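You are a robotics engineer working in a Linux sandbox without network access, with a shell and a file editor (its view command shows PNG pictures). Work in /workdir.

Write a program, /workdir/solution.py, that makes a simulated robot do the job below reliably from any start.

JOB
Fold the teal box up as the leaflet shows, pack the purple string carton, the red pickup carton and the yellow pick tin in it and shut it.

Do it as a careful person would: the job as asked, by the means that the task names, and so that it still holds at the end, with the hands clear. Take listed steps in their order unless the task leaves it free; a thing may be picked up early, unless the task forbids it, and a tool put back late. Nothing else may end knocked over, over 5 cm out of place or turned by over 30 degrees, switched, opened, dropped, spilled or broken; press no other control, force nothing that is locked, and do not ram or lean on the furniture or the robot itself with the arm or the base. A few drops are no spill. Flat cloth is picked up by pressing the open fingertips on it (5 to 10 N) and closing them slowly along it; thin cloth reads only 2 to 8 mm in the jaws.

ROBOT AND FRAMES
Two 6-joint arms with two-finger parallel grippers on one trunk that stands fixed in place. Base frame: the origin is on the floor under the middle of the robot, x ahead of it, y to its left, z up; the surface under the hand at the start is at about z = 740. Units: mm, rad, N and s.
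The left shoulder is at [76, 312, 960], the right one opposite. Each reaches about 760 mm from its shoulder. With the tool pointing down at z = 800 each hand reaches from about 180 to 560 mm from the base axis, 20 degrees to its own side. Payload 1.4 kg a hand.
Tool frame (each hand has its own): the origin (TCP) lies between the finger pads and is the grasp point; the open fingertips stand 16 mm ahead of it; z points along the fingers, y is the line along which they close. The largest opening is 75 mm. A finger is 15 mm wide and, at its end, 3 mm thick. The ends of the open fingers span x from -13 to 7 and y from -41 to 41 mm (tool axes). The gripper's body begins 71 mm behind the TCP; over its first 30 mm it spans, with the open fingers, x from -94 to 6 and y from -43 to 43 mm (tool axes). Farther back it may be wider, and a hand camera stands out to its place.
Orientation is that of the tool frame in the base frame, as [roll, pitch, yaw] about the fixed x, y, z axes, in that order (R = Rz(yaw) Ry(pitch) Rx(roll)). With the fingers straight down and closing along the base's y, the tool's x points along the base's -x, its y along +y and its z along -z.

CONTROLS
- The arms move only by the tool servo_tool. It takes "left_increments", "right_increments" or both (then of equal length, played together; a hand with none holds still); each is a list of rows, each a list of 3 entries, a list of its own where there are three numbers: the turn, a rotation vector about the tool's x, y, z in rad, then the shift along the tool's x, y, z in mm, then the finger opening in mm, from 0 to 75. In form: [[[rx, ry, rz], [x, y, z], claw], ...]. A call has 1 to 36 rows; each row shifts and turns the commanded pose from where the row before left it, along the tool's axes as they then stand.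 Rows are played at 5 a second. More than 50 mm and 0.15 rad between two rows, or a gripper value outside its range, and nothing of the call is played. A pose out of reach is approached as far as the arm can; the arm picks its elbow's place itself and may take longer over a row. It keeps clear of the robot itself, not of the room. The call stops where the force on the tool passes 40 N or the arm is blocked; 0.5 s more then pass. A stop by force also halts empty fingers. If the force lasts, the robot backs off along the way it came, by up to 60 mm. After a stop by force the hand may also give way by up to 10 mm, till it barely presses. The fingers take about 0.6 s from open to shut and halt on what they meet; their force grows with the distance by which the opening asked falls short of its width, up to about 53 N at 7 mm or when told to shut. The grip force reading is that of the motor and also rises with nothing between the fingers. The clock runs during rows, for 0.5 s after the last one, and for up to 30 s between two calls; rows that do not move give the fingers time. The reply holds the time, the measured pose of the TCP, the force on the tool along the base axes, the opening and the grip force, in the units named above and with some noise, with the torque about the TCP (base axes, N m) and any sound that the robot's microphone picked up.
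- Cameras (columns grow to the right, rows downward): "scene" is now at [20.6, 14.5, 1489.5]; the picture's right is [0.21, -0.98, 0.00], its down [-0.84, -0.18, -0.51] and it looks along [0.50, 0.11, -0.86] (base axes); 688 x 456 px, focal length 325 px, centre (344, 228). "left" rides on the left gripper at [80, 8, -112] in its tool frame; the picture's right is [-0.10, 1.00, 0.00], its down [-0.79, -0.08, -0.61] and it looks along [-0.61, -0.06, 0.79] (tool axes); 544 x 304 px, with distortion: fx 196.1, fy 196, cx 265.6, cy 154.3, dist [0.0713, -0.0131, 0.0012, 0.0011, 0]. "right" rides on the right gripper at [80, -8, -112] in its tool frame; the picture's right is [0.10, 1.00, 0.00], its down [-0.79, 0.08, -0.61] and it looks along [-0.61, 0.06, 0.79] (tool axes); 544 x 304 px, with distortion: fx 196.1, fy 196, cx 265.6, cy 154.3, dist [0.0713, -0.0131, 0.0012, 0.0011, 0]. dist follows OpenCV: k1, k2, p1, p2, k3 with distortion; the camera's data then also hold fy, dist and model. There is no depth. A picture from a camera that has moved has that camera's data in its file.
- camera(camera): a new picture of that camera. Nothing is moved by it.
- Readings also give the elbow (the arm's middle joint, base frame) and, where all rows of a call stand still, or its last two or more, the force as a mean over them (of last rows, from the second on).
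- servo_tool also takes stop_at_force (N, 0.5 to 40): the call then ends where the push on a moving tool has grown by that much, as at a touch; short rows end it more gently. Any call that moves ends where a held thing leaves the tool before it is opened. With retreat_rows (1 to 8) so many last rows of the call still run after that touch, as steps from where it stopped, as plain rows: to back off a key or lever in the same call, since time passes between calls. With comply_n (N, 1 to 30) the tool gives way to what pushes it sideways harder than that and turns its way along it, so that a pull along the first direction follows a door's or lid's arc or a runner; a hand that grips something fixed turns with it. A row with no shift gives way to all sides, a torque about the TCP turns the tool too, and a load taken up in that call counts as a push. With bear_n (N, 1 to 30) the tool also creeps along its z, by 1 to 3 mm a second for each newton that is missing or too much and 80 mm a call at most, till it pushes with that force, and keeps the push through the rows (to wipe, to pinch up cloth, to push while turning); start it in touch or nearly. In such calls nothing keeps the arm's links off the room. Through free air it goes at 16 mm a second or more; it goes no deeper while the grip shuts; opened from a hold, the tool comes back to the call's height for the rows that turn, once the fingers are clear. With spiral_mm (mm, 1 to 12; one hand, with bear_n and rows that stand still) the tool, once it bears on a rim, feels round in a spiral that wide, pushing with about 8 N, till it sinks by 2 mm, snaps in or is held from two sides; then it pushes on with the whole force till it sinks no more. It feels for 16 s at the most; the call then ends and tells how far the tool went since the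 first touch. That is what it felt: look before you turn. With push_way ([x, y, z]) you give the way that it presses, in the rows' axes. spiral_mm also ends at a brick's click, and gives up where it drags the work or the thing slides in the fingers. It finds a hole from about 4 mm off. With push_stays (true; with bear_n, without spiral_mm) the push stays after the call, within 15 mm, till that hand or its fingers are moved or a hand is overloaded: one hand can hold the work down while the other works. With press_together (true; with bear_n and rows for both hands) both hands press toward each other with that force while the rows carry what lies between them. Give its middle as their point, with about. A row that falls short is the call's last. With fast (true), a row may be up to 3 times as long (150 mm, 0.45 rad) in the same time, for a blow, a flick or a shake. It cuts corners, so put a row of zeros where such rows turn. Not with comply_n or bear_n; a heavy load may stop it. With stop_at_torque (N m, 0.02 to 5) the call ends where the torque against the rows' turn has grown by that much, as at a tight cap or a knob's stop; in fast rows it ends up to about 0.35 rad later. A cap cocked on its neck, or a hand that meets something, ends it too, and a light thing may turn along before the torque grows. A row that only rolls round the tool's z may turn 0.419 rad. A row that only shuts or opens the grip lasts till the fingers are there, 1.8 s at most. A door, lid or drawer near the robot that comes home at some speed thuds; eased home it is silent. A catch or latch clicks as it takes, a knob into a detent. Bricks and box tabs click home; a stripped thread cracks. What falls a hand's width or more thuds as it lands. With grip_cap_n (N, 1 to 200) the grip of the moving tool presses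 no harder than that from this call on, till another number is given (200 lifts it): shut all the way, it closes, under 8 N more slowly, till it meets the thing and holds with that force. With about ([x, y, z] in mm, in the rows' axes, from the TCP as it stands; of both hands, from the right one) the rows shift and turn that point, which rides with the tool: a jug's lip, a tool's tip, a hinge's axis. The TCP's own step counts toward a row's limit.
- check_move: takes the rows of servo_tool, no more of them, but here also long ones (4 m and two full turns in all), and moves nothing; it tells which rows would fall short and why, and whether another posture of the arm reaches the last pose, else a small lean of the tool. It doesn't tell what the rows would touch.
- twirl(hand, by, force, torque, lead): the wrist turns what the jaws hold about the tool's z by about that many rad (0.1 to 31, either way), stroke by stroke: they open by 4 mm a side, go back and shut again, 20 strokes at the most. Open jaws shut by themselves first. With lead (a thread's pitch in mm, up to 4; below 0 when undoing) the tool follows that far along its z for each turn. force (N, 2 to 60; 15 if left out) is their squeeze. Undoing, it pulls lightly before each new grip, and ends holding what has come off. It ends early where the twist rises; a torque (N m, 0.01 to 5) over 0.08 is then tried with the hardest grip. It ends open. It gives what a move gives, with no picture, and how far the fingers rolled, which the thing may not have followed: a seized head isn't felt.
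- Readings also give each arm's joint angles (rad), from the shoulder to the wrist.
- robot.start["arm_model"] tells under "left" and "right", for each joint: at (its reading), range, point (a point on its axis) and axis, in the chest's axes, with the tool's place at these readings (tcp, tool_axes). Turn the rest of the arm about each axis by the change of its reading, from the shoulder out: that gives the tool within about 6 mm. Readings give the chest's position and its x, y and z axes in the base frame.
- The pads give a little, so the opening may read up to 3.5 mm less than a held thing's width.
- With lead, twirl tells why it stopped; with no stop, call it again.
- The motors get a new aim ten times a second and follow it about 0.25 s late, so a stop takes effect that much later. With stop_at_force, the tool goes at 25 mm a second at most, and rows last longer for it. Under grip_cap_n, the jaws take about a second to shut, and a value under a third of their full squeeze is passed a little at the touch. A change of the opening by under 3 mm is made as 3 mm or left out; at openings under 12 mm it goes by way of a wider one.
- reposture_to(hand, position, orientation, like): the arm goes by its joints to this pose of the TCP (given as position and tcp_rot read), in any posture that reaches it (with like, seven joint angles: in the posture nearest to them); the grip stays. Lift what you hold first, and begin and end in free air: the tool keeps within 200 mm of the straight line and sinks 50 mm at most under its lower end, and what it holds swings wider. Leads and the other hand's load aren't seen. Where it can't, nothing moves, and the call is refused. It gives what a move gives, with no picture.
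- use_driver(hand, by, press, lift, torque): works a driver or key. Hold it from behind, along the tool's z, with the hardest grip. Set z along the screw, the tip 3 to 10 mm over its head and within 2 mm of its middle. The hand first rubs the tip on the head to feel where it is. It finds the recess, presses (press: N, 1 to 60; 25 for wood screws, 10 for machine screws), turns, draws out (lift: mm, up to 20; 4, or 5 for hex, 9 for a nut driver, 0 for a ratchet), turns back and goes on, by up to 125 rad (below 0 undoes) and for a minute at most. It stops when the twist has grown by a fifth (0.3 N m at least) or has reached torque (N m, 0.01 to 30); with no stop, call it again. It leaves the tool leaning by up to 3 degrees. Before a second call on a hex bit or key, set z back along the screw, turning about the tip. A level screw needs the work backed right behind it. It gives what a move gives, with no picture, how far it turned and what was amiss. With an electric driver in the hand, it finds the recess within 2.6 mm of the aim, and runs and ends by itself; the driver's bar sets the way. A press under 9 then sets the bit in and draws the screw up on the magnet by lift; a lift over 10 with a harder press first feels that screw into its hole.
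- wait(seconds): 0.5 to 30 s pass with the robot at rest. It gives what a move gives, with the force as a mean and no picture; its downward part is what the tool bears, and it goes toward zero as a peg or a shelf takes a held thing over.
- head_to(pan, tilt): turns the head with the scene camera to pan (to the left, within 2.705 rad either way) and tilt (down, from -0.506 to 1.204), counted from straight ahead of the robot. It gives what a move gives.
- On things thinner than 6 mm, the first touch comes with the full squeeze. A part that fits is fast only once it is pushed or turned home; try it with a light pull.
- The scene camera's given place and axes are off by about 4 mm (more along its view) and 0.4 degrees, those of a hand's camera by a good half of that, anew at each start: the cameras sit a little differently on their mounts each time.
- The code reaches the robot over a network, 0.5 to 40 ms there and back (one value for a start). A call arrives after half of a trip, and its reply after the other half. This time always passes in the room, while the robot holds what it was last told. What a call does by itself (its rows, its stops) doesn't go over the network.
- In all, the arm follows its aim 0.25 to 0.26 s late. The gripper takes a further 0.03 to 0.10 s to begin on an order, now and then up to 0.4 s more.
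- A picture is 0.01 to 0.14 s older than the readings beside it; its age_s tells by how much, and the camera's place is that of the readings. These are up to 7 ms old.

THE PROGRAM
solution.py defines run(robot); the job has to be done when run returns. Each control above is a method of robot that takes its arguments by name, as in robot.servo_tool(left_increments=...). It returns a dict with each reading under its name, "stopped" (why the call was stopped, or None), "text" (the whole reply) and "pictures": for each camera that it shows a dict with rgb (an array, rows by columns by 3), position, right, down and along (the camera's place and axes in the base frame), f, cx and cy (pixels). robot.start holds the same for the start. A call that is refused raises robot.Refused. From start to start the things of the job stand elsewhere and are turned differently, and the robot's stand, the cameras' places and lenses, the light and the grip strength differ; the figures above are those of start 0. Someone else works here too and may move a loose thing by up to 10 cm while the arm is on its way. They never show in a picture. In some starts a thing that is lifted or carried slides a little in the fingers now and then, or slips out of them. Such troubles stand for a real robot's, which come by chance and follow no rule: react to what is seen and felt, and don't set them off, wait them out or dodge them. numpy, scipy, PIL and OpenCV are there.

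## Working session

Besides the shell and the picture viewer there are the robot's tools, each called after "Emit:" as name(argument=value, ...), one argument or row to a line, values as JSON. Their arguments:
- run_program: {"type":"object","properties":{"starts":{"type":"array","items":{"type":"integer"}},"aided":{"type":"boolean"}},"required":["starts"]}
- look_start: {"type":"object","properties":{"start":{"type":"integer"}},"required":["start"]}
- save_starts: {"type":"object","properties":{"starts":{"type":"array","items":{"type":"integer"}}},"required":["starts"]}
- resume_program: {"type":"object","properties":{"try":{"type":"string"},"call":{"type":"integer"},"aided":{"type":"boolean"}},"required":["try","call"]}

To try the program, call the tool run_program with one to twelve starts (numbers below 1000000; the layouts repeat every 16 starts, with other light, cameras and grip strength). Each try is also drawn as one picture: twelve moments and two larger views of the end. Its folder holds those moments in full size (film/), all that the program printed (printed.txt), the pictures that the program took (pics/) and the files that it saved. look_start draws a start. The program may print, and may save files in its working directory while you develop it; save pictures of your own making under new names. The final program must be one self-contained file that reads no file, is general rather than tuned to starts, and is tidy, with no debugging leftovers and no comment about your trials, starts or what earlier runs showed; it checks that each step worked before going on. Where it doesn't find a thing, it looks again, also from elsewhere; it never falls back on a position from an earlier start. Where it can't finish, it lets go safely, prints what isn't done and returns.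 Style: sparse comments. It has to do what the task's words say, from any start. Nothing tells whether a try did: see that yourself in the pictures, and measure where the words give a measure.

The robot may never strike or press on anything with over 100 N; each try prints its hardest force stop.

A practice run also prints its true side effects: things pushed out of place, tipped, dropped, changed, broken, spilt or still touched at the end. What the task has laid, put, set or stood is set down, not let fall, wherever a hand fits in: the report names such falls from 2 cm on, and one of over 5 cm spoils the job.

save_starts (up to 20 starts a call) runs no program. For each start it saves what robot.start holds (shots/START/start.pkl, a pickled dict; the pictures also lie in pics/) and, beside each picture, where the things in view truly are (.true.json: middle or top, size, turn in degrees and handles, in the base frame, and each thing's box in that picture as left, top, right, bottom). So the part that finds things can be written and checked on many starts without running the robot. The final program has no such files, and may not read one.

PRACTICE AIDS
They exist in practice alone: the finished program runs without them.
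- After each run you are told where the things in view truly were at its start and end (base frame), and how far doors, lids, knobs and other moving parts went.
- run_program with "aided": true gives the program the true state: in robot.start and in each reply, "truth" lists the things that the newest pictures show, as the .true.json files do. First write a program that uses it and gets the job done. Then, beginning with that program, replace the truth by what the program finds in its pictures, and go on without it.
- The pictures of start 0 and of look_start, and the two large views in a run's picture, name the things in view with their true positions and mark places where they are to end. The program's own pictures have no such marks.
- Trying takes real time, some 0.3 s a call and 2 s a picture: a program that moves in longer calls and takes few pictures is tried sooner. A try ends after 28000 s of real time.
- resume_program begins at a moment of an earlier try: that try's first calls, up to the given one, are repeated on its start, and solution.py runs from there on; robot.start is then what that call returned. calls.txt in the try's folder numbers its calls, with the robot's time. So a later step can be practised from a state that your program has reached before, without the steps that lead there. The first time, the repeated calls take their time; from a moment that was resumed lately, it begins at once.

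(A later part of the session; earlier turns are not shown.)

```bash
cd /workdir; for d in $(ls -d runs/* | tail -12); do echo "== $d"; grep -E "SETBACK|GAVE|END|Traceback|Error" $d/log.txt | cut -c1-260; done
```

```text
== runs/079_start1
  SETBACK Setback('the flap has not gone in') ['shut'] T[[432. -86. 741.] -2 tilt 0] fs=90 ns=89 ffe=90 nfe=90 fbe=88 nbe=88 fw=90 wt=82 iw=97 bw=68 lid=56 flap=112 fwg=91 nwg=91
  SETBACK Setback('the lid stands ajar') ['shut', 'require'] T[[ 433. -105.  741.] -4 tilt 0] fs=90 ns=89 ffe=90 nfe=90 fbe=87 nbe=88 fw=90 wt=82 iw=98 bw=46 lid=44 flap=79 fwg=90 nwg=90
  SETBACK Setback('the lid stands ajar') ['shut', 'require'] T[[433. -98. 741.] -5 tilt 0] fs=90 ns=89 ffe=90 nfe=90 fbe=87 nbe=88 fw=90 wt=82 iw=98 bw=47 lid=47 flap=79 fwg=90 nwg=89
  SETBACK Setback('the lid stands ajar') ['shut', 'require'] T[[435. -91. 741.] -7 tilt 0] fs=90 ns=89 ffe=90 nfe=90 fbe=89 nbe=89 fw=90 wt=81 iw=98 bw=87 lid=87 flap=91 fwg=89 nwg=89
END 26 | call 448 clock 1022.2 T[[435. -91. 741.] -7 tilt 0] fs=90 ns=90 ffe=90 nfe=90 fbe=90 nbe=90 fw=90 wt=81 iw=98 bw=88 lid=94 flap=85 fwg=89 nwg=89
== runs/079_start10
  SETBACK Setback('the lid stands ajar') ['shut', 'require'] T[[ 426. -122.  741.] -4 tilt 0] fs=90 ns=90 ffe=90 nfe=90 fbe=88 nbe=87 fw=90 wt=84 iw=95 bw=46 lid=45 flap=69 fwg=90 nwg=89
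END 26 | call 394 clock 931.4 T[[ 425. -123.  741.] -4 tilt 0] fs=90 ns=90 ffe=90 nfe=90 fbe=90 nbe=90 fw=90 wt=84 iw=95 bw=88 lid=91 flap=88 fwg=90 nwg=89
== runs/079_start12
  SETBACK Setback('the near wing springs back too far') ['fold_wing', 'require'] T[[ 453. -138.  741.] -55 tilt 0] fs=90 ns=90 ffe=90 nfe=90 fbe=87 nbe=87 fw=90 wt=85 iw=95 bw=37 lid=16 fwg=91 nwg=91
  SETBACK Setback('the right hand has missed the card') ['fold_wing', 'bend', 'check_grip', 'require'] T[[ 455. -138.  742.] -55 tilt 0] fs=90 ns=90 ffe=90 nfe=90 fbe=87 nbe=87 fw=90 wt=85 iw=95 bw=37 lid=33 fwg=91 nwg=75
  SETBACK Setback('the right hand has missed the card') ['fold_wing', 'bend', 'check_grip', 'require'] T[[ 457. -140.  741.] -55 tilt 0] fs=90 ns=90 ffe=90 nfe=90 fbe=87 nbe=87 fw=90 wt=85 iw=95 bw=26 lid=15 fwg=91 nwg=88
  SETBACK Setback('the right hand has missed the card') ['fold_wing', 'bend', 'check_grip', 'require'] T[[ 458. -141.  741.] -55 tilt 0] fs=90 ns=90 ffe=90 nfe=90 fbe=87 nbe=87 fw=90 wt=85 iw=95 bw=26 lid=15 fwg=91 nwg=88
  SETBACK Setback('the right hand has missed the card') ['fold_wing', 'bend', 'check_grip', 'require'] T[[ 459. -143.  741.] -55 tilt 0] fs=90 ns=90 ffe=90 nfe=90 fbe=87 nbe=87 fw=90 wt=85 iw=95 bw=26 lid=15 fwg=91 nwg=88
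GAVE UP the right hand has missed the card
== runs/079_start13
  SETBACK Setback('the lid stands ajar') ['shut', 'require'] T[[ 417. -118.  741.] -4 tilt 0] fs=89 ns=89 ffe=90 nfe=90 fbe=89 nbe=89 fw=90 wt=84 iw=95 bw=86 lid=80 flap=92 fwg=90 nwg=90
  SETBACK Setback('the left hand has missed the card') ['shut', 'hold_wall', 'check_grip', 'require'] T[[ 428. -140.  741.] -3 tilt 0] fs=89 ns=89 ffe=90 nfe=90 fbe=89 nbe=89 fw=90 wt=85 iw=94 bw=87 lid=82 flap=92 fwg=90 nwg=90
  SETBACK Setback('the left hand has missed the card') ['shut', 'hold_wall', 'check_grip', 'require'] T[[ 439. -161.  741.] -3 tilt 0] fs=89 ns=89 ffe=90 nfe=90 fbe=89 nbe=89 fw=90 wt=86 iw=93 bw=87 lid=84 flap=92 fwg=90 nwg=90
  SETBACK Setback('the left hand has missed the card') ['shut', 'hold_wall', 'check_grip', 'require'] T[[ 450. -181.  741.] -2 tilt 0] fs=89 ns=89 ffe=90 nfe=90 fbe=89 nbe=89 fw=90 wt=87 iw=92 bw=87 lid=87 flap=91 fwg=90 nwg=90
  SETBACK Setback('the lid stands ajar') ['shut', 'require'] T[[ 484. -244.  741.] 64 tilt 0] fs=90 ns=90 ffe=90 nfe=90 fbe=87 nbe=87 fw=90 wt=87 iw=92 bw=51 lid=57 flap=74 fwg=88 nwg=90
GAVE UP the lid stands ajar
== runs/079_start14
  SETBACK Setback('the flap has not gone in') ['shut'] T[[432. -84. 741.] -6 tilt 0] fs=89 ns=89 ffe=90 nfe=90 fbe=90 nbe=90 fw=90 wt=81 iw=98 bw=90 lid=86 flap=44 fwg=91 nwg=90
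END 26 | call 384 clock 925.4 T[[428. -98. 741.] -2 tilt 0] fs=89 ns=89 ffe=90 nfe=90 fbe=89 nbe=89 fw=90 wt=81 iw=98 bw=88 lid=91 flap=88 fwg=90 nwg=90
== runs/079_start2
  SETBACK Setback('a pose was out of reach') ['lay_out', 'begin', 'go', 'go', 'play'] T[[ 379. -180.  742.] -9 tilt 0] 
  SETBACK Setback('a pose was out of reach') ['lay_out', 'begin', 'go', 'go', 'play'] T[[ 379. -180.  742.] -9 tilt 0] 
  SETBACK Setback('a pose was out of reach') ['lay_out', 'begin', 'go', 'go', 'play'] T[[ 379. -180.  742.] -9 tilt 0] 
  SETBACK Setback('a pose was out of reach') ['lay_out', 'begin', 'go', 'go', 'play'] T[[ 379. -180.  742.] -9 tilt 0] 
  SETBACK Setback('a pose was out of reach') ['lay_out', 'begin', 'go', 'go', 'play'] T[[ 379. -180.  742.] -9 tilt 0] 
GAVE UP a pose was out of reach
== runs/079_start3
  SETBACK Setback('the blank cannot be pushed') ['lay_out', 'plan_nudge', 'plan_nudge'] T[[ 316. -242.  741.] 0 tilt 0] 
  SETBACK Setback('the blank cannot be pushed') ['lay_out', 'plan_nudge', 'plan_nudge'] T[[ 316. -242.  741.] 0 tilt 0] 
  SETBACK Setback('the blank cannot be pushed') ['lay_out', 'plan_nudge', 'plan_nudge'] T[[ 316. -242.  741.] 0 tilt 0] 
  SETBACK Setback('the blank cannot be pushed') ['lay_out', 'plan_nudge', 'plan_nudge'] T[[ 316. -242.  741.] 0 tilt 0] 
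  SETBACK Setback('the blank cannot be pushed') ['lay_out', 'plan_nudge', 'plan_nudge'] T[[ 316. -242.  741.] 0 tilt 0] 
GAVE UP the blank cannot be pushed
== runs/079_start4
  SETBACK Setback('the near front ear is not folded in') ['fold_ear', 'require'] T[[ 389. -276.  742.] 0 tilt 0] fs=90 ns=86 ffe=-20 nfe=87 fbe=-20 nbe=-14 wt=9 iw=23
  SETBACK Setback('the right hand has missed the card') ['fold_ear', 'bend', 'check_grip', 'require'] T[[ 389. -277.  742.] 0 tilt 0] fs=90 ns=86 ffe=-20 nfe=87 fbe=-20 nbe=-14 wt=8 iw=23
  SETBACK Setback('the right hand has missed the card') ['fold_ear', 'bend', 'check_grip', 'require'] T[[ 389. -277.  742.] 0 tilt 0] fs=89 ns=86 ffe=-20 nfe=87 fbe=-20 nbe=-14 wt=8 iw=23
  SETBACK Setback('the right hand has missed the card') ['fold_ear', 'bend', 'check_grip', 'require'] T[[ 389. -277.  742.] 0 tilt 0] fs=89 ns=86 ffe=-20 nfe=87 fbe=-20 nbe=-14 wt=8 iw=23
  SETBACK Setback('the right hand has missed the card') ['fold_ear', 'bend', 'check_grip', 'require'] T[[ 389. -277.  742.] 0 tilt 0] fs=89 ns=86 ffe=-20 nfe=87 fbe=-20 nbe=-14 wt=8 iw=23
GAVE UP the right hand has missed the card
== runs/079_start5
  SETBACK Setback('the flap has not gone in') ['shut'] T[[422. -82. 741.] -2 tilt 0] fs=90 ns=89 ffe=90 nfe=90 fbe=88 nbe=88 fw=90 wt=88 iw=92 bw=70 lid=56 flap=115 fwg=90 nwg=90
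  SETBACK Setback('the flap has not gone in') ['shut'] T[[424. -61. 741.] -4 tilt 0] fs=90 ns=89 ffe=90 nfe=90 fbe=88 nbe=88 fw=90 wt=87 iw=92 bw=71 lid=56 flap=113 fwg=90 nwg=90
  SETBACK Setback('the flap has not gone in') ['shut'] T[[429. -37. 741.] -5 tilt 0] fs=90 ns=89 ffe=90 nfe=90 fbe=88 nbe=88 fw=90 wt=87 iw=92 bw=72 lid=56 flap=114 fwg=90 nwg=89
  SETBACK Setback('the flap has not gone in') ['shut'] T[[422. -70. 741.] -1 tilt 0] fs=90 ns=89 ffe=90 nfe=90 fbe=88 nbe=88 fw=90 wt=86 iw=93 bw=69 lid=56 flap=117 fwg=90 nwg=89
  SETBACK Setback('the flap has not gone in') ['shut'] T[[421. -38. 741.] -1 tilt 0] fs=90 ns=89 ffe=90 nfe=90 fbe=88 nbe=88 fw=90 wt=86 iw=93 bw=67 lid=56 flap=88 fwg=90 nwg=89
GAVE UP the flap has not gone in
== runs/079_start6
  SETBACK Setback('the flap has not gone in') ['shut'] T[[ 422. -104.  741.] -4 tilt 0] fs=89 ns=89 ffe=90 nfe=90 fbe=88 nbe=88 fw=90 wt=81 iw=98 bw=73 lid=56 flap=123 fwg=91 nwg=90
  SETBACK Setback('the flap has not gone in') ['shut'] T[[423. -87. 741.] -4 tilt 0] fs=89 ns=89 ffe=90 nfe=90 fbe=90 nbe=90 fw=90 wt=82 iw=98 bw=81 lid=58 flap=141 fwg=91 nwg=90
  SETBACK Setback('the flap has not gone in') ['shut'] T[[426. -67. 741.] -6 tilt 0] fs=89 ns=89 ffe=90 nfe=90 fbe=89 nbe=89 fw=90 wt=82 iw=98 bw=84 lid=68 flap=142 fwg=91 nwg=90
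  SETBACK Setback('the flap has not gone in') ['shut'] T[[ 424. -101.  741.] -4 tilt 0] fs=89 ns=89 ffe=90 nfe=90 fbe=89 nbe=89 fw=90 wt=81 iw=98 bw=84 lid=65 flap=144 fwg=91 nwg=90
  SETBACK Setback('the flap has not gone in') ['shut'] T[[425. -79. 741.] -6 tilt 0] fs=89 ns=89 ffe=90 nfe=90 fbe=89 nbe=89 fw=90 wt=81 iw=98 bw=84 lid=66 flap=143 fwg=90 nwg=90
GAVE UP the flap has not gone in
== runs/079_start7
  SETBACK Setback('the purple string carton is not in the jaws') ['pack', 'require'] T[[ 412. -121.  741.] -20 tilt 0] fs=90 ns=90 ffe=90 nfe=90 fbe=87 nbe=87 fw=90 wt=87 iw=92 bw=13 lid=12 flap=67 fwg=91 nwg=90
  SETBACK Setback('the red pickup carton has slipped out') ['pack', 'require'] T[[ 412. -121.  741.] -20 tilt 0] fs=90 ns=90 ffe=90 nfe=90 fbe=87 nbe=87 fw=90 wt=87 iw=92 bw=13 lid=12 flap=67 fwg=91 nwg=90
  SETBACK Setback('the lid stands ajar') ['shut', 'require'] T[[ 432. -116.  741.] -5 tilt 0] fs=90 ns=90 ffe=90 nfe=90 fbe=87 nbe=87 fw=90 wt=86 iw=94 bw=46 lid=46 flap=68 fwg=90 nwg=90
END 26 | call 406 clock 965.6 T[[ 432. -118.  741.] -5 tilt 0] fs=90 ns=90 ffe=90 nfe=90 fbe=90 nbe=90 fw=90 wt=85 iw=94 bw=88 lid=91 flap=88 fwg=90 nwg=90
== runs/079_start8
  SETBACK Setback('the near back ear is not folded in') ['fold_ear', 'require'] T[[ 402. -220.  741.] 0 tilt 0] fs=86 ns=86 ffe=86 nfe=87 fbe=86 nbe=87 wt=8 iw=40
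  SETBACK Setback('the right hand has missed the card') ['fold_ear', 'bend', 'check_grip', 'require'] T[[ 400. -219.  741.] -2 tilt 0] fs=86 ns=86 ffe=86 nfe=87 fbe=86 nbe=87 wt=9 iw=40
  SETBACK Setback('the right hand has missed the card') ['fold_ear', 'bend', 'check_grip', 'require'] T[[ 399. -218.  742.] -3 tilt 0] fs=86 ns=86 ffe=86 nfe=87 fbe=86 nbe=87 wt=9 iw=41
  SETBACK Setback('the right hand has missed the card') ['fold_ear', 'bend', 'check_grip', 'require'] T[[ 398. -218.  741.] -3 tilt 0] fs=86 ns=86 ffe=86 nfe=87 fbe=86 nbe=87 wt=9 iw=41
  SETBACK Setback('the right hand has missed the card') ['fold_ear', 'bend', 'check_grip', 'require'] T[[ 401. -220.  741.] -1 tilt 0] fs=86 ns=86 ffe=86 nfe=87 fbe=86 nbe=87 wt=9 iw=40
GAVE UP the right hand has missed the card
```

```bash
cd /workdir; grep -n "def \|^class " src/e.py | awk -F: '{printf "%s:%s; ", $1, $2}' | sed 's/    def //g; s/(self[^;]*//g'; echo; sed -n '/def set_ready/,$p' src/e.py | sed -n '/def hold_wall/,$p' | head -0; awk '/def cradle|def tucking|def shut/{f=1} f' src/e.py | head -230
```

```text
5:def on_panel(box, panel, x, y, way, hand, opening=0, aside=0); 11:def on_side(box, side, angle, r, lean, opening=0, aside=0); 16:def on_wall(box, x, z, opening=0, up=0); 21:def from_front(box, elevation, lean=21); 26:def poke(box, panel, x, y, azimuth, elevation, off=1, opening=0); 32:def cradle(box, lid, flap, back=26, r=22, slack=0); 40:def backstop(box); 44:def rolled(box, angle, x); 48:def roll_of(box); 58:def twist(nudge); 63:def nudged(box, nudge, length, n=5); 73:def require(condition, otherwise); 78:class Job(Rig); 79:__init__; 86:survey; 106:calibrate; 130:lay_out; 134:    worth(y); 155:plan_nudge; 172:nudge_options; 179:            pose(box, off=3, z=0); 189:hold_options; 192:    under(y, z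, opening=OPEN); 203:take_hold; 228:take_hold_again; 246:look_aloft; 251:pin; 255:check_grip; 258:hold_blank; 268:hold_wall; 280:let_go; 288:box_room; 295:spot; 297:    cost(place); 300:    worth(place, price, best); 317:arrange; 335:bend; 349:side_options; 357:pinch_options; 364:            pose(t); 367:            above(back, steeper); 376:lowered; 379:lowering; 385:first_fold; 389:raise_side; 420:overbend_options; 424:            pose(angle, opening=0, r=14); 431:set_side; 437:ear_options; 444:            pose(angle, opening=0, back=0); 453:fold_ear; 461:front_wall_options; 466:front_wall_plan; 470:    lower_finger(y, z, elevation, opening, inward=0, down=0); 473:    behind(angle, r, elevation, opening, force=0, off=0); 478:    astride(bend, inward, down, z, off=0); 486:    deep(z, width, down=0, opening=None); 502:seating_plan; 503:    pose(z, opening=0); 508:seat_tabs; 522:fold_front_wall; 549:lock_options; 559:lock_front_wall; 576:pitch_options; 582:break_back_wall; 596:back_wall_options; 599:        pose(back, lid, r, elevation, off=3); 607:raise_back_wall; 620:wing_options; 625:            pose(angle, lid, opening=0, back=0); 633:fold_wing; 639:flap_options; 644:            pose(angle, t, opening=0, off=0); 653:fold_flap; 660:pack_options; 671:                pose(p, t, opening=0); 680:set_for_packing; 685:slot_options; 688:find; 700:seek; 704:lies_well; 708:drag_options; 718:bring_in_reach; 733:pack; 761:shut_options; 768:        lifting(back, lid, r, elevation, off=2, force=0); 782:tucking; 790:shut; 827:on_lid; 831:press_lid; 838:steps; 862:recover; 879:attempt; 893:def around(place, radius); 897:def within(box, place); 901:def run(robot); 
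def cradle(box, lid, flap, back=26, r=22, slack=0):
    """One fingertip on the lid and the other on the flap, so far from the crease between them."""
    bent = box.but({'back wall': 90, 'lid': lid, 'flap': flap})
    on_lid, on_flap = bent.point(10, back - 317, -slack, 'lid'), bent.point(10, -317 - r, -slack, 'flap')
    _, y, z = (on_lid - on_flap) @ box.B
    return tip(on_flap, from_front(box, min(88, np.degrees(np.arctan2(-y, z)))), np.hypot(y, z), 1)


def backstop(box):
    return poke(box.but({'back wall': 90}), 'back wall', 10, -128, 75, 40)


def rolled(box, angle, x):
    return box.turned(box.point(x, 0, 0), rot(box.B[:, 1] * np.radians(angle)))


def roll_of(box):
    return -np.degrees(np.arcsin(box.B[2, 0]))


# Pushes at the flat blank's edge: place and direction. It turns about the centre of its friction as it slides.
NUDGES = ([(s * x, y, -s, 0) for s in (1, -1) for x, y in ((153, 112), (155, -70), (142, -270))]
          + [(x, y, 0, -np.sign(y)) for x, y in ((126, 147.7), (-126, 147.7), (0, 203), (132, -147.7), (-132, -147.7))])
CENTRE, GYRATION = (0, -73), 180


def twist(nudge):
    x, y, u, v = nudge
    return V(u, v, np.degrees((x - CENTRE[0]) * v - (y - CENTRE[1]) * u) / GYRATION ** 2)


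def nudged(box, nudge, length, n=5):
    u, v, turn = twist(nudge) * length / n
    way = [box]
    for _ in range(n):
        box = box.turned(box.point(*CENTRE), Rz(turn))
        box = box.but(o=box.o + box.B @ Rz(-turn / 2) @ V(u, v, 0))
        way.append(box)
    return way[1:]


def require(condition, otherwise):
    if not condition:
        raise Setback(otherwise)


class Job(Rig):
    def __init__(self, robot):
        super().__init__(robot)
        self.holding, self.skew, self.way_back = None, 0, None
        self.setbacks = self.setbacks_here = 0

    # ------------------------------------------------------------ getting ready

    def survey(self):
        for arm in self.arms:
            self.park(arm)
        for pan in (-0.1, -0.5, 0.3):
            self.take(self.robot.head_to(pan=pan, tilt=1.05))
            view = self.view('scene')
            box = find_box(view, Box(np.zeros(3), np.eye(3)), range(-60, 61, 4))
            if trust([view], box) > 0.6:
                break
        else:
            raise Setback('the flat box is not to be seen')
        seen = fit([view], box.level(), spread_of(6, 6, 0.5, 1, 0))[0]
        self.box = seen.level()
        c, C = camera_pose(view.picture)
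        view.pose = corrected(view.pose, seen, self.box)
        self.scene_error = C.T @ (view.pose[0] - c), C.T @ view.pose[1]
        self.near, self.leaflet = find_table(view, self.box)
        self.end = self.box.cloud()[:, 1].min()
        self.find_items(view)

    def calibrate(self, arm, count):
        """Learn the arm's errors from what its camera sees of the flat blank in varied postures."""
        box, known, rng = self.box, arm.sights, np.random.default_rng(self.setbacks + len(arm.sights))
        picture, rim, tried = self.robot.start['pictures'][arm.name], box.rim()[0][RIM_CUT], 0
        for _ in range(3000):
            p = box.point(*rng.uniform((-100, -200, 80), (80, 140, 170)))
            azimuth = np.degrees(np.arctan2(p[1] - 300 * arm.side, p[0] - 60))
            pose = p, Rz(azimuth) @ Ry(rng.uniform(-40, 15)) @ Rx(rng.uniform(-30, 30)) @ Rz(rng.uniform(-100, 100)) @ DOWN, 0
            u = project(picture, (p + pose[1] @ arm.mount[0], pose[1] @ arm.mount[1]), rim)
            if ((u > 0) & (u < (544, 170))).all(1).mean() < 0.38 or self.room([{arm: [pose]}]) < ROOMY:
                continue
            self.travel(arm, pose, rest=3)
            view, tried = self.view(arm.name), tried + 1
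            seen = sight(view, box)
            if seen:
                arm.learn(arm.sights + [(arm.posture_of(view.picture), *seen)])
            if len(arm.sights) == len(known) + count or tried == count + 4:
                break
        enough, sights, arm.sights = len(arm.sights) >= len(known) + count - 1, arm.sights, known
        self.park(arm)
        self.look()
        require(enough and np.linalg.norm((self.box.place - box.place) * (1, 1, 3)) < 4, 'the blank was not seen lying still')
        arm.sights = sights

    def lay_out(self):
        """Push the blank by its edges till its near side juts over the table's edge."""
        right, x = self.right, self.near + 124

        def worth(y):
            box = self.box.placed(x, y, 0)
            room = min(self.box_room([box]), self.box_room([box.placed(x, y - 30, 0)]), self.room(self.choose(self.hold_options(box))[1]))
            return min(room, 0.12) - 0.0008 * abs(y - self.box.o[1])
        for _ in range(12):
            goal = self.box.placed(x, max(self.box.o[1] + np.arange(-90, 91, 15), key=worth), 0)
            if (abs(self.box.place - goal.place) < (7, 16, 4.5)).all():
                return
            way, (reach, press, push, end) = self.plan_nudge(goal)
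            self.begin(reach)
            self.go(press, step=6)
            self.go(push, step=12)
            for _ in range(2):
                lag = (tip_of(end[right][0]) - tip_of(right.pose)) * (1, 1, 0)
                self.go({right: [(right.goal[0] + 0.9 * lag, *right.goal[1:])]})
            self.box = way[-1]
            self.go({right: [altered(right.pose, up=4), altered(right.pose, up=50)]}, rest=0)
            self.park(right)
            self.look()
        raise Setback('the blank does not go where it is pushed')

    def plan_nudge(self, goal):
        """Split the blank's way to the goal into pushes, and plan the longest that the hand can make."""
        box, weights = self.box, V(1 / 3, 1 / 8, 1 / 1.5)
        turn = goal.place[2] - box.place[2]
        wanted = V(*((goal.point(*CENTRE) - box.point(*CENTRE)) @ box.B @ Rz(turn / 2))[:2], turn)
        for floor in (0.04, -0.03):
            nudges = list(NUDGES)
            while nudges:
                lengths = nnls(np.array([(*(twist(nudge) * weights), 0.015) for nudge in nudges]).T, V(*(wanted * weights), 0))[0]
                nudge, length = nudges.pop(lengths.argmax()), min(lengths.max(), 60)
                way = nudged(box, nudge, length)
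                worth, plan = self.choose(self.nudge_options(nudge, way), floor=floor)
                gaps = np.array([(self.leaflet_gap(cloud), self.item_gap(cloud)) for cloud in (b.cloud() for b in [box] + way)])
                if plan and length > 3 and (gaps[1:] > np.minimum(0, gaps[0] - 2)).all():
                    return way, plan
        raise Setback('the blank cannot be pushed')

    def nudge_options(self, nudge, way):
        right, (x, y, u, v) = self.right, nudge
        reach = [box.point(x - off * u, y - off * v)[0] - self.near for box, off in ((self.box, 14), (way[-1], 0))]
        if min(reach) < 8 and max(reach) > -10:
            return
        for spin in ((90, -90) if u else (0,)):
            for lean in ((0, 15, 30, 40) if u <= 0 else (0, -15)):
                def pose(box, off=3, z=0):
                    Q = box.B @ Ry(-lean) @ Rz(spin) @ DOWN
                    return tip(box.point(x - off * u, y - off * v, z) - 7 * Q[:, 0] * bool(lean and v), Q)
                yield 0.001 * abs(lean - 10), [
                    {right: [pose(self.box, 12, 70), pose(self.box, 12, 12)]},
                    {right: [right.pushing(pose(self.box, 12), V(0, 0, -2.5))]},
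                    {right: [right.pushing(pose(box), V(0, 0, -2.5)) for box in [self.box] + way]}, {right: [pose(way[-1])]}]

    # ------------------------------------------------------------ holding and moving the box

    def hold_options(self, box):
        left, right = self.arms

        def under(y, z, opening=OPEN):
            return tip(box.point(-10, y, z), box.B @ Rx(-40) @ DOWN, opening, 1)
        for yaw in (20, 50, 90, 105):
            for lean in ((0, 8) if yaw < 90 else (0, 10, 18, 26)):
                press = [tip(box.point(-145, -30, z), box.B @ Ry(lean) @ Rz(yaw) @ DOWN) for z in (45, 15, -3.5)]
                press[2] = right.pushing(press[2], V(0, 0, -3))
                yield 0.0005 * yaw + 0.002 * lean, [
                    {right: press[:2], left: [under(230, 110)]}, {right: press[2:]},
                    {left: [under(235, 50), under(212, 18), under(178, 2)]}, {right: press[1::-1]},
                    {left: [under(178 - 25 * t, 2, OPEN * (1 - t)) for t in shares(10)]}]

    def take_hold(self):
        """Tip the blank over the table's edge, so that the left hand gets a finger under the inner wall, and pinch that."""
        left, right = self.arms
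        self.lay_out()
        reach, press, enter, release, pinch = self.choose(self.hold_options(self.box))[1]
        flat = self.box
        self.begin(reach)
        self.go(press, rest=2, step=2)
        for _ in range(4):
            self.box = max((flat.turned(V(self.near, 0, TABLE), Ry(-a)) for a in range(0, 36, 2)), key=partial(merit, [self.view('scene')]))
            if roll_of(self.box) < -15:
                break
            self.go({right: [altered(right.goal, up=-3)]}, rest=2, step=2)
        tipped, self.box = roll_of(self.box) < -13, flat
        require(tipped, 'the blank does not tip')
        self.go(enter, rest=2, step=8)
        self.go({right: release[right][:1]}, rest=0, step=3)
        self.go(release, rest=0)
        self.go(pinch, rest=4)
        self.box = flat.placed(*flat.point(0, -28)[:2], flat.place[2]).but({'wall top': 11, 'inner wall': 30})
        self.park(right)
        self.check_grip(left)
        self.holding, self.skew = 'inner wall', 0
        self.look()

    def take_hold_again(self):
        """Pin the base, and pinch the inner wall where it stands bent up from the table."""
        left, right = self.arms
        self.expect({'inner wall': (0, 18, 40)})
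        self.look()
        box = self.box
        pin = self.pin(box)
        self.begin({right: pin[:2]}, rest=0)
        self.go({right: pin[2:]}, step=8)
        self.begin({left: [tip(box.point(-10, y, z), box.B @ Rx(-55) @ DOWN, 40, 1) for y, z in ((235, 60), (215, 3), (180, 3))]}, step=10)
        self.go({left: [tip(box.point(-10, 173, 14), box.B @ Rx(-40) @ DOWN)]}, rest=4, step=4)
        self.go({right: pin[1::-1]}, rest=0)
        self.box = box.but({'wall top': 11, 'inner wall': 30})
        self.park(right)
        self.check_grip(left)
        self.holding, self.skew = 'inner wall', 0
        self.look()

    def look_aloft(self):
        """Measure the lifted blank, and how far it has twisted in the left hand's jaws."""
        self.look(lifted=True)
        self.skew = np.degrees(np.arcsin(self.box.B[:, 2] @ self.left.pose[1][:, 0]))

    def pin(self, box):
        poses = [tip(box.point(22, -40, z), box.B @ Rx(15) @ DOWN) for z in (100, 10, CARD)]
        return poses[:2] + [self.right.pushing(poses[2], V(0, 0, -14))]

    def check_grip(self, arm, layers=1):
        require(0.9 < arm.width < 11 if layers == 1 else 6 < arm.width < 12.5, f'the {arm.name} hand has missed the card')

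    def hold_blank(self, elevation=50):
        """The left hand's pose on the inner wall for any pose of the box, to carry it or to pin it."""
        if self.holding != 'inner wall' or self.left.width < 0.9:
            self.let_go(self.left)
```

```bash
cd /workdir; for s in 5 10; do echo "=== $s"; sed -n '/STEP 25/,$p' runs/079_start$s/log.txt | cut -c1-210 | head -48; done
```

```text
=== 5
STEP 25 shut the lid | call 330 clock 852.3 real 1574
    859 begin l [-23.9  86.7  34.1] err [ 1.  -1.4  4.1] F [-0.1  0.4 -0.5] w 34.0
    861 hold_wall l [-24.   87.7  34.1] err [ 0.9 -0.5  4.1] F [ 0.7 -0.5  0.8] w 8.8
  spot [ 425. -130.   -3.] -> [ 425. -100.   -3.] 0.3s
    863 arrange l [-25.  129.8  33.7] err [ 4.2 -8.4  9.5] F [ 1.1 -1.9  3.8] w 8.8
  look #85 863s trust 0.78 [ 420.  -112.7   -5.1] roll -0  | T[[ 419. -112.  741.] -5 tilt 0] fs=90 ns=89 ffe=90 nfe=90 fbe=87 nbe=87 fw=90 wt=88 iw=92 bw=11 lid=13 flap=68 fwg=91 nwg=90
    866 arrange l [-21.3 103.9  33.5] err [ 2.3 -7.8  9.4] F [ 0.6 -2.7  4.4] w 8.8
  look #86 866s trust 0.79 [425.8 -99.4  -3. ] roll -0  | T[[424. -99. 741.] -3 tilt 0] fs=90 ns=89 ffe=90 nfe=90 fbe=87 nbe=87 fw=90 wt=88 iw=92 bw=11 lid=13 flap=68 fwg=91 nwg=90
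  choose arrange worth 0.20 room 0.20
    871 begin r [ -19.4 -274.8   47.9] err [ 0.5 -1.2 -6. ] F [ 0.9 -2.1 -1.9] w 0.0
    875 shut r [-18.8 -66.  184.5] err [ 1.2 -1.7 -5.9] F [ 2.1 -1.3 -0.3] w 0.0
         T[[424. -99. 742.] -3 tilt 0] fs=90 ns=89 ffe=90 nfe=90 fbe=87 nbe=89 fw=90 wt=88 iw=92 bw=80 lid=27 flap=68 fwg=91 nwg=90
    876 shut l [-24.1  89.4  30.7] err [0.9 1.3 0.7] F [-2.   2.7 -0.5] w 29.8
         T[[424. -99. 741.] -3 tilt 0] fs=90 ns=89 ffe=90 nfe=90 fbe=87 nbe=89 fw=90 wt=88 iw=92 bw=80 lid=27 flap=68 fwg=91 nwg=90
    880 shut l [-26.8  96.9  27.3] err [-1.8  2.   1.4] F [-3.1  1.9  0.6] w 0.0
         T[[424. -99. 741.] -3 tilt 0] fs=90 ns=89 ffe=90 nfe=90 fbe=87 nbe=89 fw=90 wt=88 iw=92 bw=80 lid=27 flap=68 fwg=91 nwg=90
    882 shut r [-14.4  -3.4 108. ] err [5.5 3.  3.1] F [-4.3 -1.3  0.7] w 0.0
         T[[425. -99. 741.] -3 tilt 0] fs=90 ns=89 ffe=90 nfe=90 fbe=90 nbe=90 fw=90 wt=88 iw=92 bw=90 lid=61 flap=68 fwg=91 nwg=90
    883 shut l [-27.1 140.2  91.8] err [-2.1  0.6 -4.1] F [ 3.1 -2.7 -4. ] w 0.0
         T[[425. -99. 741.] -3 tilt 0] fs=90 ns=89 ffe=90 nfe=90 fbe=90 nbe=90 fw=90 wt=88 iw=92 bw=90 lid=61 flap=68 fwg=91 nwg=90
    888 begin l [  9.3  64.  111.6] err [-0.7  2.5 -1. ] F [ 1.8 -1.8  1.5] w 40.7
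    891 shut r [ 12.  -94.9  39.2] err [ 1.8 -0.8  1. ] F [-0.2 -0.3  1.1] w 0.0
         T[[425. -99. 741.] -3 tilt 0] fs=90 ns=89 ffe=90 nfe=90 fbe=90 nbe=90 fw=90 wt=88 iw=92 bw=90 lid=67 flap=68 fwg=91 nwg=90
    897 shut l [ 7.3 42.6 78.9] err [ 3.6 -9.9 23.3] F [0.3 2.4 5.3] w 51.7
    897 shut r [ 12.3 -94.9  37.6] err [ 3.2 -3.5 -1.9] F [-2.9 -1.5  1.9] w 0.0
         T[[425. -99. 741.] -3 tilt 0] fs=90 ns=89 ffe=90 nfe=90 fbe=90 nbe=89 fw=90 wt=88 iw=92 bw=88 lid=77 flap=121 fwg=91 nwg=90
    904 shut l [ 4.6 32.2 85.9] err [  1.5 -16.8  29.1] F [-1.6  3.3  7.4] w 52.2
    904 shut r [ 10.6 -93.3  34.1] err [ 1.9 -3.  -5.8] F [-0.8 -0.2  1. ] w 0.0
         T[[424. -96. 741.] -2 tilt 0] fs=90 ns=89 ffe=90 nfe=90 fbe=89 nbe=89 fw=90 wt=88 iw=92 bw=85 lid=72 flap=133 fwg=90 nwg=90
    912 shut l [  7.6  -9.8 112.5] err [  4.9 -54.   53.3] F [ 2.3 -5.3  8.8] w 52.4
    912 shut r [  8.5 -89.9  34.2] err [ 0.3 -0.6 -6.2] F [-1.1 -0.1 -1.7] w 0.0
         T[[422. -82. 741.] -2 tilt 0] fs=90 ns=89 ffe=90 nfe=90 fbe=88 nbe=88 fw=90 wt=88 iw=92 bw=70 lid=56 flap=115 fwg=90 nwg=90
  SETBACK Setback('the flap has not gone in') ['shut'] T[[422. -82. 741.] -2 tilt 0] fs=90 ns=89 ffe=90 nfe=90 fbe=88 nbe=88 fw=90 wt=88 iw=92 bw=70 lid=56 flap=115 fwg=90 nwg=90
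  RECOVER
    913 let_go r [  9.8 -95.2  27. ] err [ 1.1 -4.9 -7.9] F [ 2.1 -1.5 -0.6] w 21.8
    914 let_go r [  -4.6 -134.1   81.1] err [-1.4  0.5 -7.4] F [-0.3  0.7 -3.1] w 22.0
    918 let_go l [  9.2  -9.2 114. ] err [-0.4 -0.8  0.4] F [-2.2  2.3 -0.3] w 74.2
    920 let_go l [ -5.7  14.5 177.4] err [ 2.  -3.3 -2.3] F [ 3.9 -2.7  0. ] w 74.2
  look #96 924s trust 0.82 [424.7 -80.3  -2.7] roll -0 bw=49 lid=37 | T[[424. -79. 741.] -2 tilt 0] fs=90 ns=89 ffe=90 nfe=90 fbe=88 nbe=87 fw=90 wt=88 iw=92 bw=46 lid=40 flap=77 fwg=90 nwg=90
    932 begin l [-23.7  86.3  31.5] err [ 1.3 -1.8  1.5] F [ 0.8 -0.5  3.2] w 34.0
    933 hold_wall l [-23.9  87.7  30.6] err [ 1.1 -0.4  0.5] F [ 0.8 -0.7  0.3] w 8.8
  spot [ 425. -130.   -3.] -> None 0.1s
    934 arrange l [-23.6  88.   30.2] err [ 1.3 -0.1  6.1] F [-0.9  0.6  3.8] w 8.8
  choose arrange worth 0.20 room 0.20
    940 begin r [ -21.8 -146.    58.2] err [-1.8 -0.5 -2.5] F [-1.2 -1.3  1.2] w 0.0
    943 shut r [ -19.3 -110.9   69.4] err [ 0.6 -2.2 -5.3] F [-0.3 -0.7 -2.2] w 0.0
         T[[423. -82. 741.] -2 tilt 0] fs=90 ns=89 ffe=90 nfe=90 fbe=88 nbe=88 fw=90 wt=88 iw=93 bw=68 lid=41 flap=77 fwg=90 nwg=90
    944 shut l [-24.5  88.7  29.7] err [ 0.5  0.5 -0.3] F [-1.6  1.2  0.7] w 29.8
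=== 10
STEP 25 shut the lid | call 326 clock 816.4 real 1485
    823 begin l [-25.3  85.4  29.3] err [-0.2 -2.6 -0.6] F [-0.7  1.1  0.5] w 34.0
    825 hold_wall l [-24.8  86.2  29.1] err [ 0.2 -1.8 -0.9] F [-0.4 -0.8  1.5] w 8.7
  spot [ 425. -130.   -3.] -> [ 425. -115.   -3.] 0.3s
    828 arrange l [-32.7  85.2  28.8] err [ 0.8 -2.3  4.9] F [-2.5  1.5  4.3] w 8.7
  look #83 828s trust 0.78 [ 423.  -119.5   -3.9] roll -0  | T[[ 424. -120.  741.] -4 tilt 0] fs=90 ns=90 ffe=90 nfe=90 fbe=87 nbe=87 fw=90 wt=85 iw=95 bw=9 lid=13 flap=68 fwg=91 nwg=90
  choose arrange worth 0.20 room 0.20
    833 begin r [ -18.7 -276.9   41.3] err [ 1.2 -1.9 -6.2] F [-0.3 -1.4 -2.1] w 0.0
    836 shut r [-19.4 -55.9 183.1] err [ 0.6 -2.4 -4.9] F [ 1.1 -2.3 -0.6] w 0.0
         T[[ 424. -120.  742.] -4 tilt 0] fs=90 ns=90 ffe=90 nfe=90 fbe=89 nbe=89 fw=90 wt=85 iw=95 bw=81 lid=29 flap=68 fwg=91 nwg=90
    838 shut l [-24.   86.7  31.5] err [ 1.  -1.3  1.5] F [-2.5  3.1  1. ] w 29.9
         T[[ 424. -120.  741.] -4 tilt 0] fs=90 ns=90 ffe=90 nfe=90 fbe=89 nbe=89 fw=90 wt=84 iw=95 bw=81 lid=29 flap=68 fwg=91 nwg=90
    842 shut l [-27.   92.9  26.5] err [-1.8 -0.4  0.3] F [-2.6  2.4  1.4] w 0.0
         T[[ 424. -122.  741.] -4 tilt 0] fs=90 ns=90 ffe=90 nfe=90 fbe=89 nbe=89 fw=90 wt=84 iw=95 bw=81 lid=29 flap=68 fwg=91 nwg=90
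    844 shut r [-15.8  -4.6 109.8] err [3.8 1.6 5.3] F [-2.7 -0.2  1.6] w 0.0
         T[[ 424. -122.  741.] -4 tilt 0] fs=90 ns=90 ffe=90 nfe=90 fbe=90 nbe=90 fw=90 wt=84 iw=95 bw=90 lid=60 flap=68 fwg=91 nwg=90
    845 shut l [-27.2 137.1  89.7] err [-1.9 -1.1 -6.5] F [ 3.5 -2.  -2.6] w 0.0
         T[[ 424. -122.  741.] -4 tilt 0] fs=90 ns=90 ffe=90 nfe=90 fbe=90 nbe=90 fw=90 wt=84 iw=95 bw=90 lid=60 flap=68 fwg=91 nwg=90
    850 begin l [  7.   62.6 107.8] err [-2.7  1.1 -4.7] F [ 2.2 -2.7  0.8] w 40.5
    853 shut r [ 11.9 -97.4  38.1] err [ 1.8 -3.4 -0.1] F [ 0.3 -0.6  0.6] w 0.0
         T[[ 424. -122.  741.] -4 tilt 0] fs=90 ns=90 ffe=90 nfe=90 fbe=90 nbe=90 fw=90 wt=84 iw=95 bw=90 lid=70 flap=70 fwg=91 nwg=90
    859 shut l [ 5.8 47.9 65.6] err [ 2.3 -4.7 11.1] F [-2.4  3.   3.4] w 52.2
    859 shut r [ 11.2 -95.8  35.3] err [ 2.1 -4.6 -4.1] F [ 0.3 -1.  -0.1] w 0.0
         T[[ 424. -122.  741.] -4 tilt 0] fs=90 ns=90 ffe=90 nfe=90 fbe=90 nbe=89 fw=90 wt=84 iw=95 bw=87 lid=86 flap=110 fwg=90 nwg=89
    860 shut l [ 7.2 46.3 83.9] err [ -2.5 -16.8  20.4] F [ 7.1 -5.5  5.8] w 48.8
         T[[ 424. -122.  741.] -4 tilt 0] fs=90 ns=90 ffe=90 nfe=90 fbe=89 nbe=89 fw=90 wt=84 iw=95 bw=86 lid=79 flap=113 fwg=90 nwg=89
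    863 press_lid l [ 7.  48.6 74.6] err [ 10.1 -23.9  42.9] F [-1.7  3.8 10.1] w 49.5
         T[[ 425. -123.  741.] -4 tilt 0] fs=90 ns=90 ffe=90 nfe=90 fbe=89 nbe=89 fw=90 wt=84 iw=95 bw=87 lid=83 flap=110 fwg=90 nwg=89
    866 press_lid l [ 8.5 62.7 99.4] err [-1.3 -2.2 -7.5] F [-0.   1.5 -0.8] w 45.5
         T[[ 425. -122.  741.] -4 tilt 0] fs=90 ns=90 ffe=90 nfe=90 fbe=90 nbe=90 fw=90 wt=84 iw=95 bw=87 lid=76 flap=69 fwg=90 nwg=89
    867 shut r [  -2.7 -139.6   71.7] err [-0.8 -1.1 -5. ] F [-0.6  0.8 -1.4] w 0.0
         T[[ 425. -122.  741.] -4 tilt 0] fs=90 ns=90 ffe=90 nfe=90 fbe=90 nbe=90 fw=90 wt=84 iw=95 bw=87 lid=76 flap=69 fwg=90 nwg=89
  look #95 875s trust 0.84 [ 425.1 -119.2   -4.6] roll -0 bw=43 lid=48 | T[[ 426. -122.  741.] -4 tilt 0] fs=90 ns=90 ffe=90 nfe=90 fbe=88 nbe=87 fw=90 wt=84 iw=95 bw=46 lid=45 flap=69 fwg=90 nwg=89
  SETBACK Setback('the lid stands ajar') ['shut', 'require'] T[[ 426. -122.  741.] -4 tilt 0] fs=90 ns=90 ffe=90 nfe=90 fbe=88 nbe=87 fw=90 wt=84 iw=95 bw=46 lid=45 flap=69 fwg=90 nwg=89
  RECOVER
  look #96 875s trust 0.84 [ 425.  -119.1   -4.5] roll -0  | T[[ 426. -122.  741.] -4 tilt 0] fs=90 ns=90 ffe=90 nfe=90 fbe=88 nbe=87 fw=90 wt=84 iw=95 bw=46 lid=45 flap=69 fwg=90 nwg=89
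    883 begin l [-24.6  87.7  29.6] err [ 0.5 -0.3 -0.2] F [ 0.4 -0.1  1.5] w 34.0
    885 hold_wall l [-25.   87.3  30. ] err [ 0.1 -0.7  0.1] F [-0.1  1.4  1.1] w 8.7
  spot [ 425. -130.   -3.] -> None 0.1s
    886 arrange l [-25.   87.3  29.7] err [ 0.1 -0.6  5.8] F [-0.4  1.7  4.2] w 8.7
  choose arrange worth 0.19 room 0.19
    891 begin r [ -19.9 -149.2   55.5] err [-0.  -1.2 -3. ] F [-2.4 -0.6  1.5] w 0.0
    894 shut r [ -18.9 -120.8   65.8] err [ 0.9 -3.1 -4.3] F [ 0.  -0.4 -0.9] w 0.0
         T[[ 425. -122.  742.] -5 tilt 0] fs=90 ns=90 ffe=90 nfe=90 fbe=88 nbe=88 fw=90 wt=84 iw=96 bw=57 lid=45 flap=69 fwg=90 nwg=89
    895 shut l [-24.5  86.9  29.6] err [ 0.6 -1.1 -0.3] F [0.3 0.3 1.2] w 29.9
         T[[ 425. -122.  741.] -5 tilt 0] fs=90 ns=90 ffe=90 nfe=90 fbe=88 nbe=88 fw=90 wt=84 iw=95 bw=57 lid=45 flap=69 fwg=90 nwg=89
    899 shut l [-27.7  89.4  32.6] err [-0.5  3.1  1.7] F [-1.2  2.3  0.1] w 0.0
         T[[ 425. -124.  741.] -5 tilt 0] fs=90 ns=90 ffe=90 nfe=90 fbe=88 nbe=88 fw=90 wt=84 iw=95 bw=58 lid=48 flap=69 fwg=90 nwg=89
```

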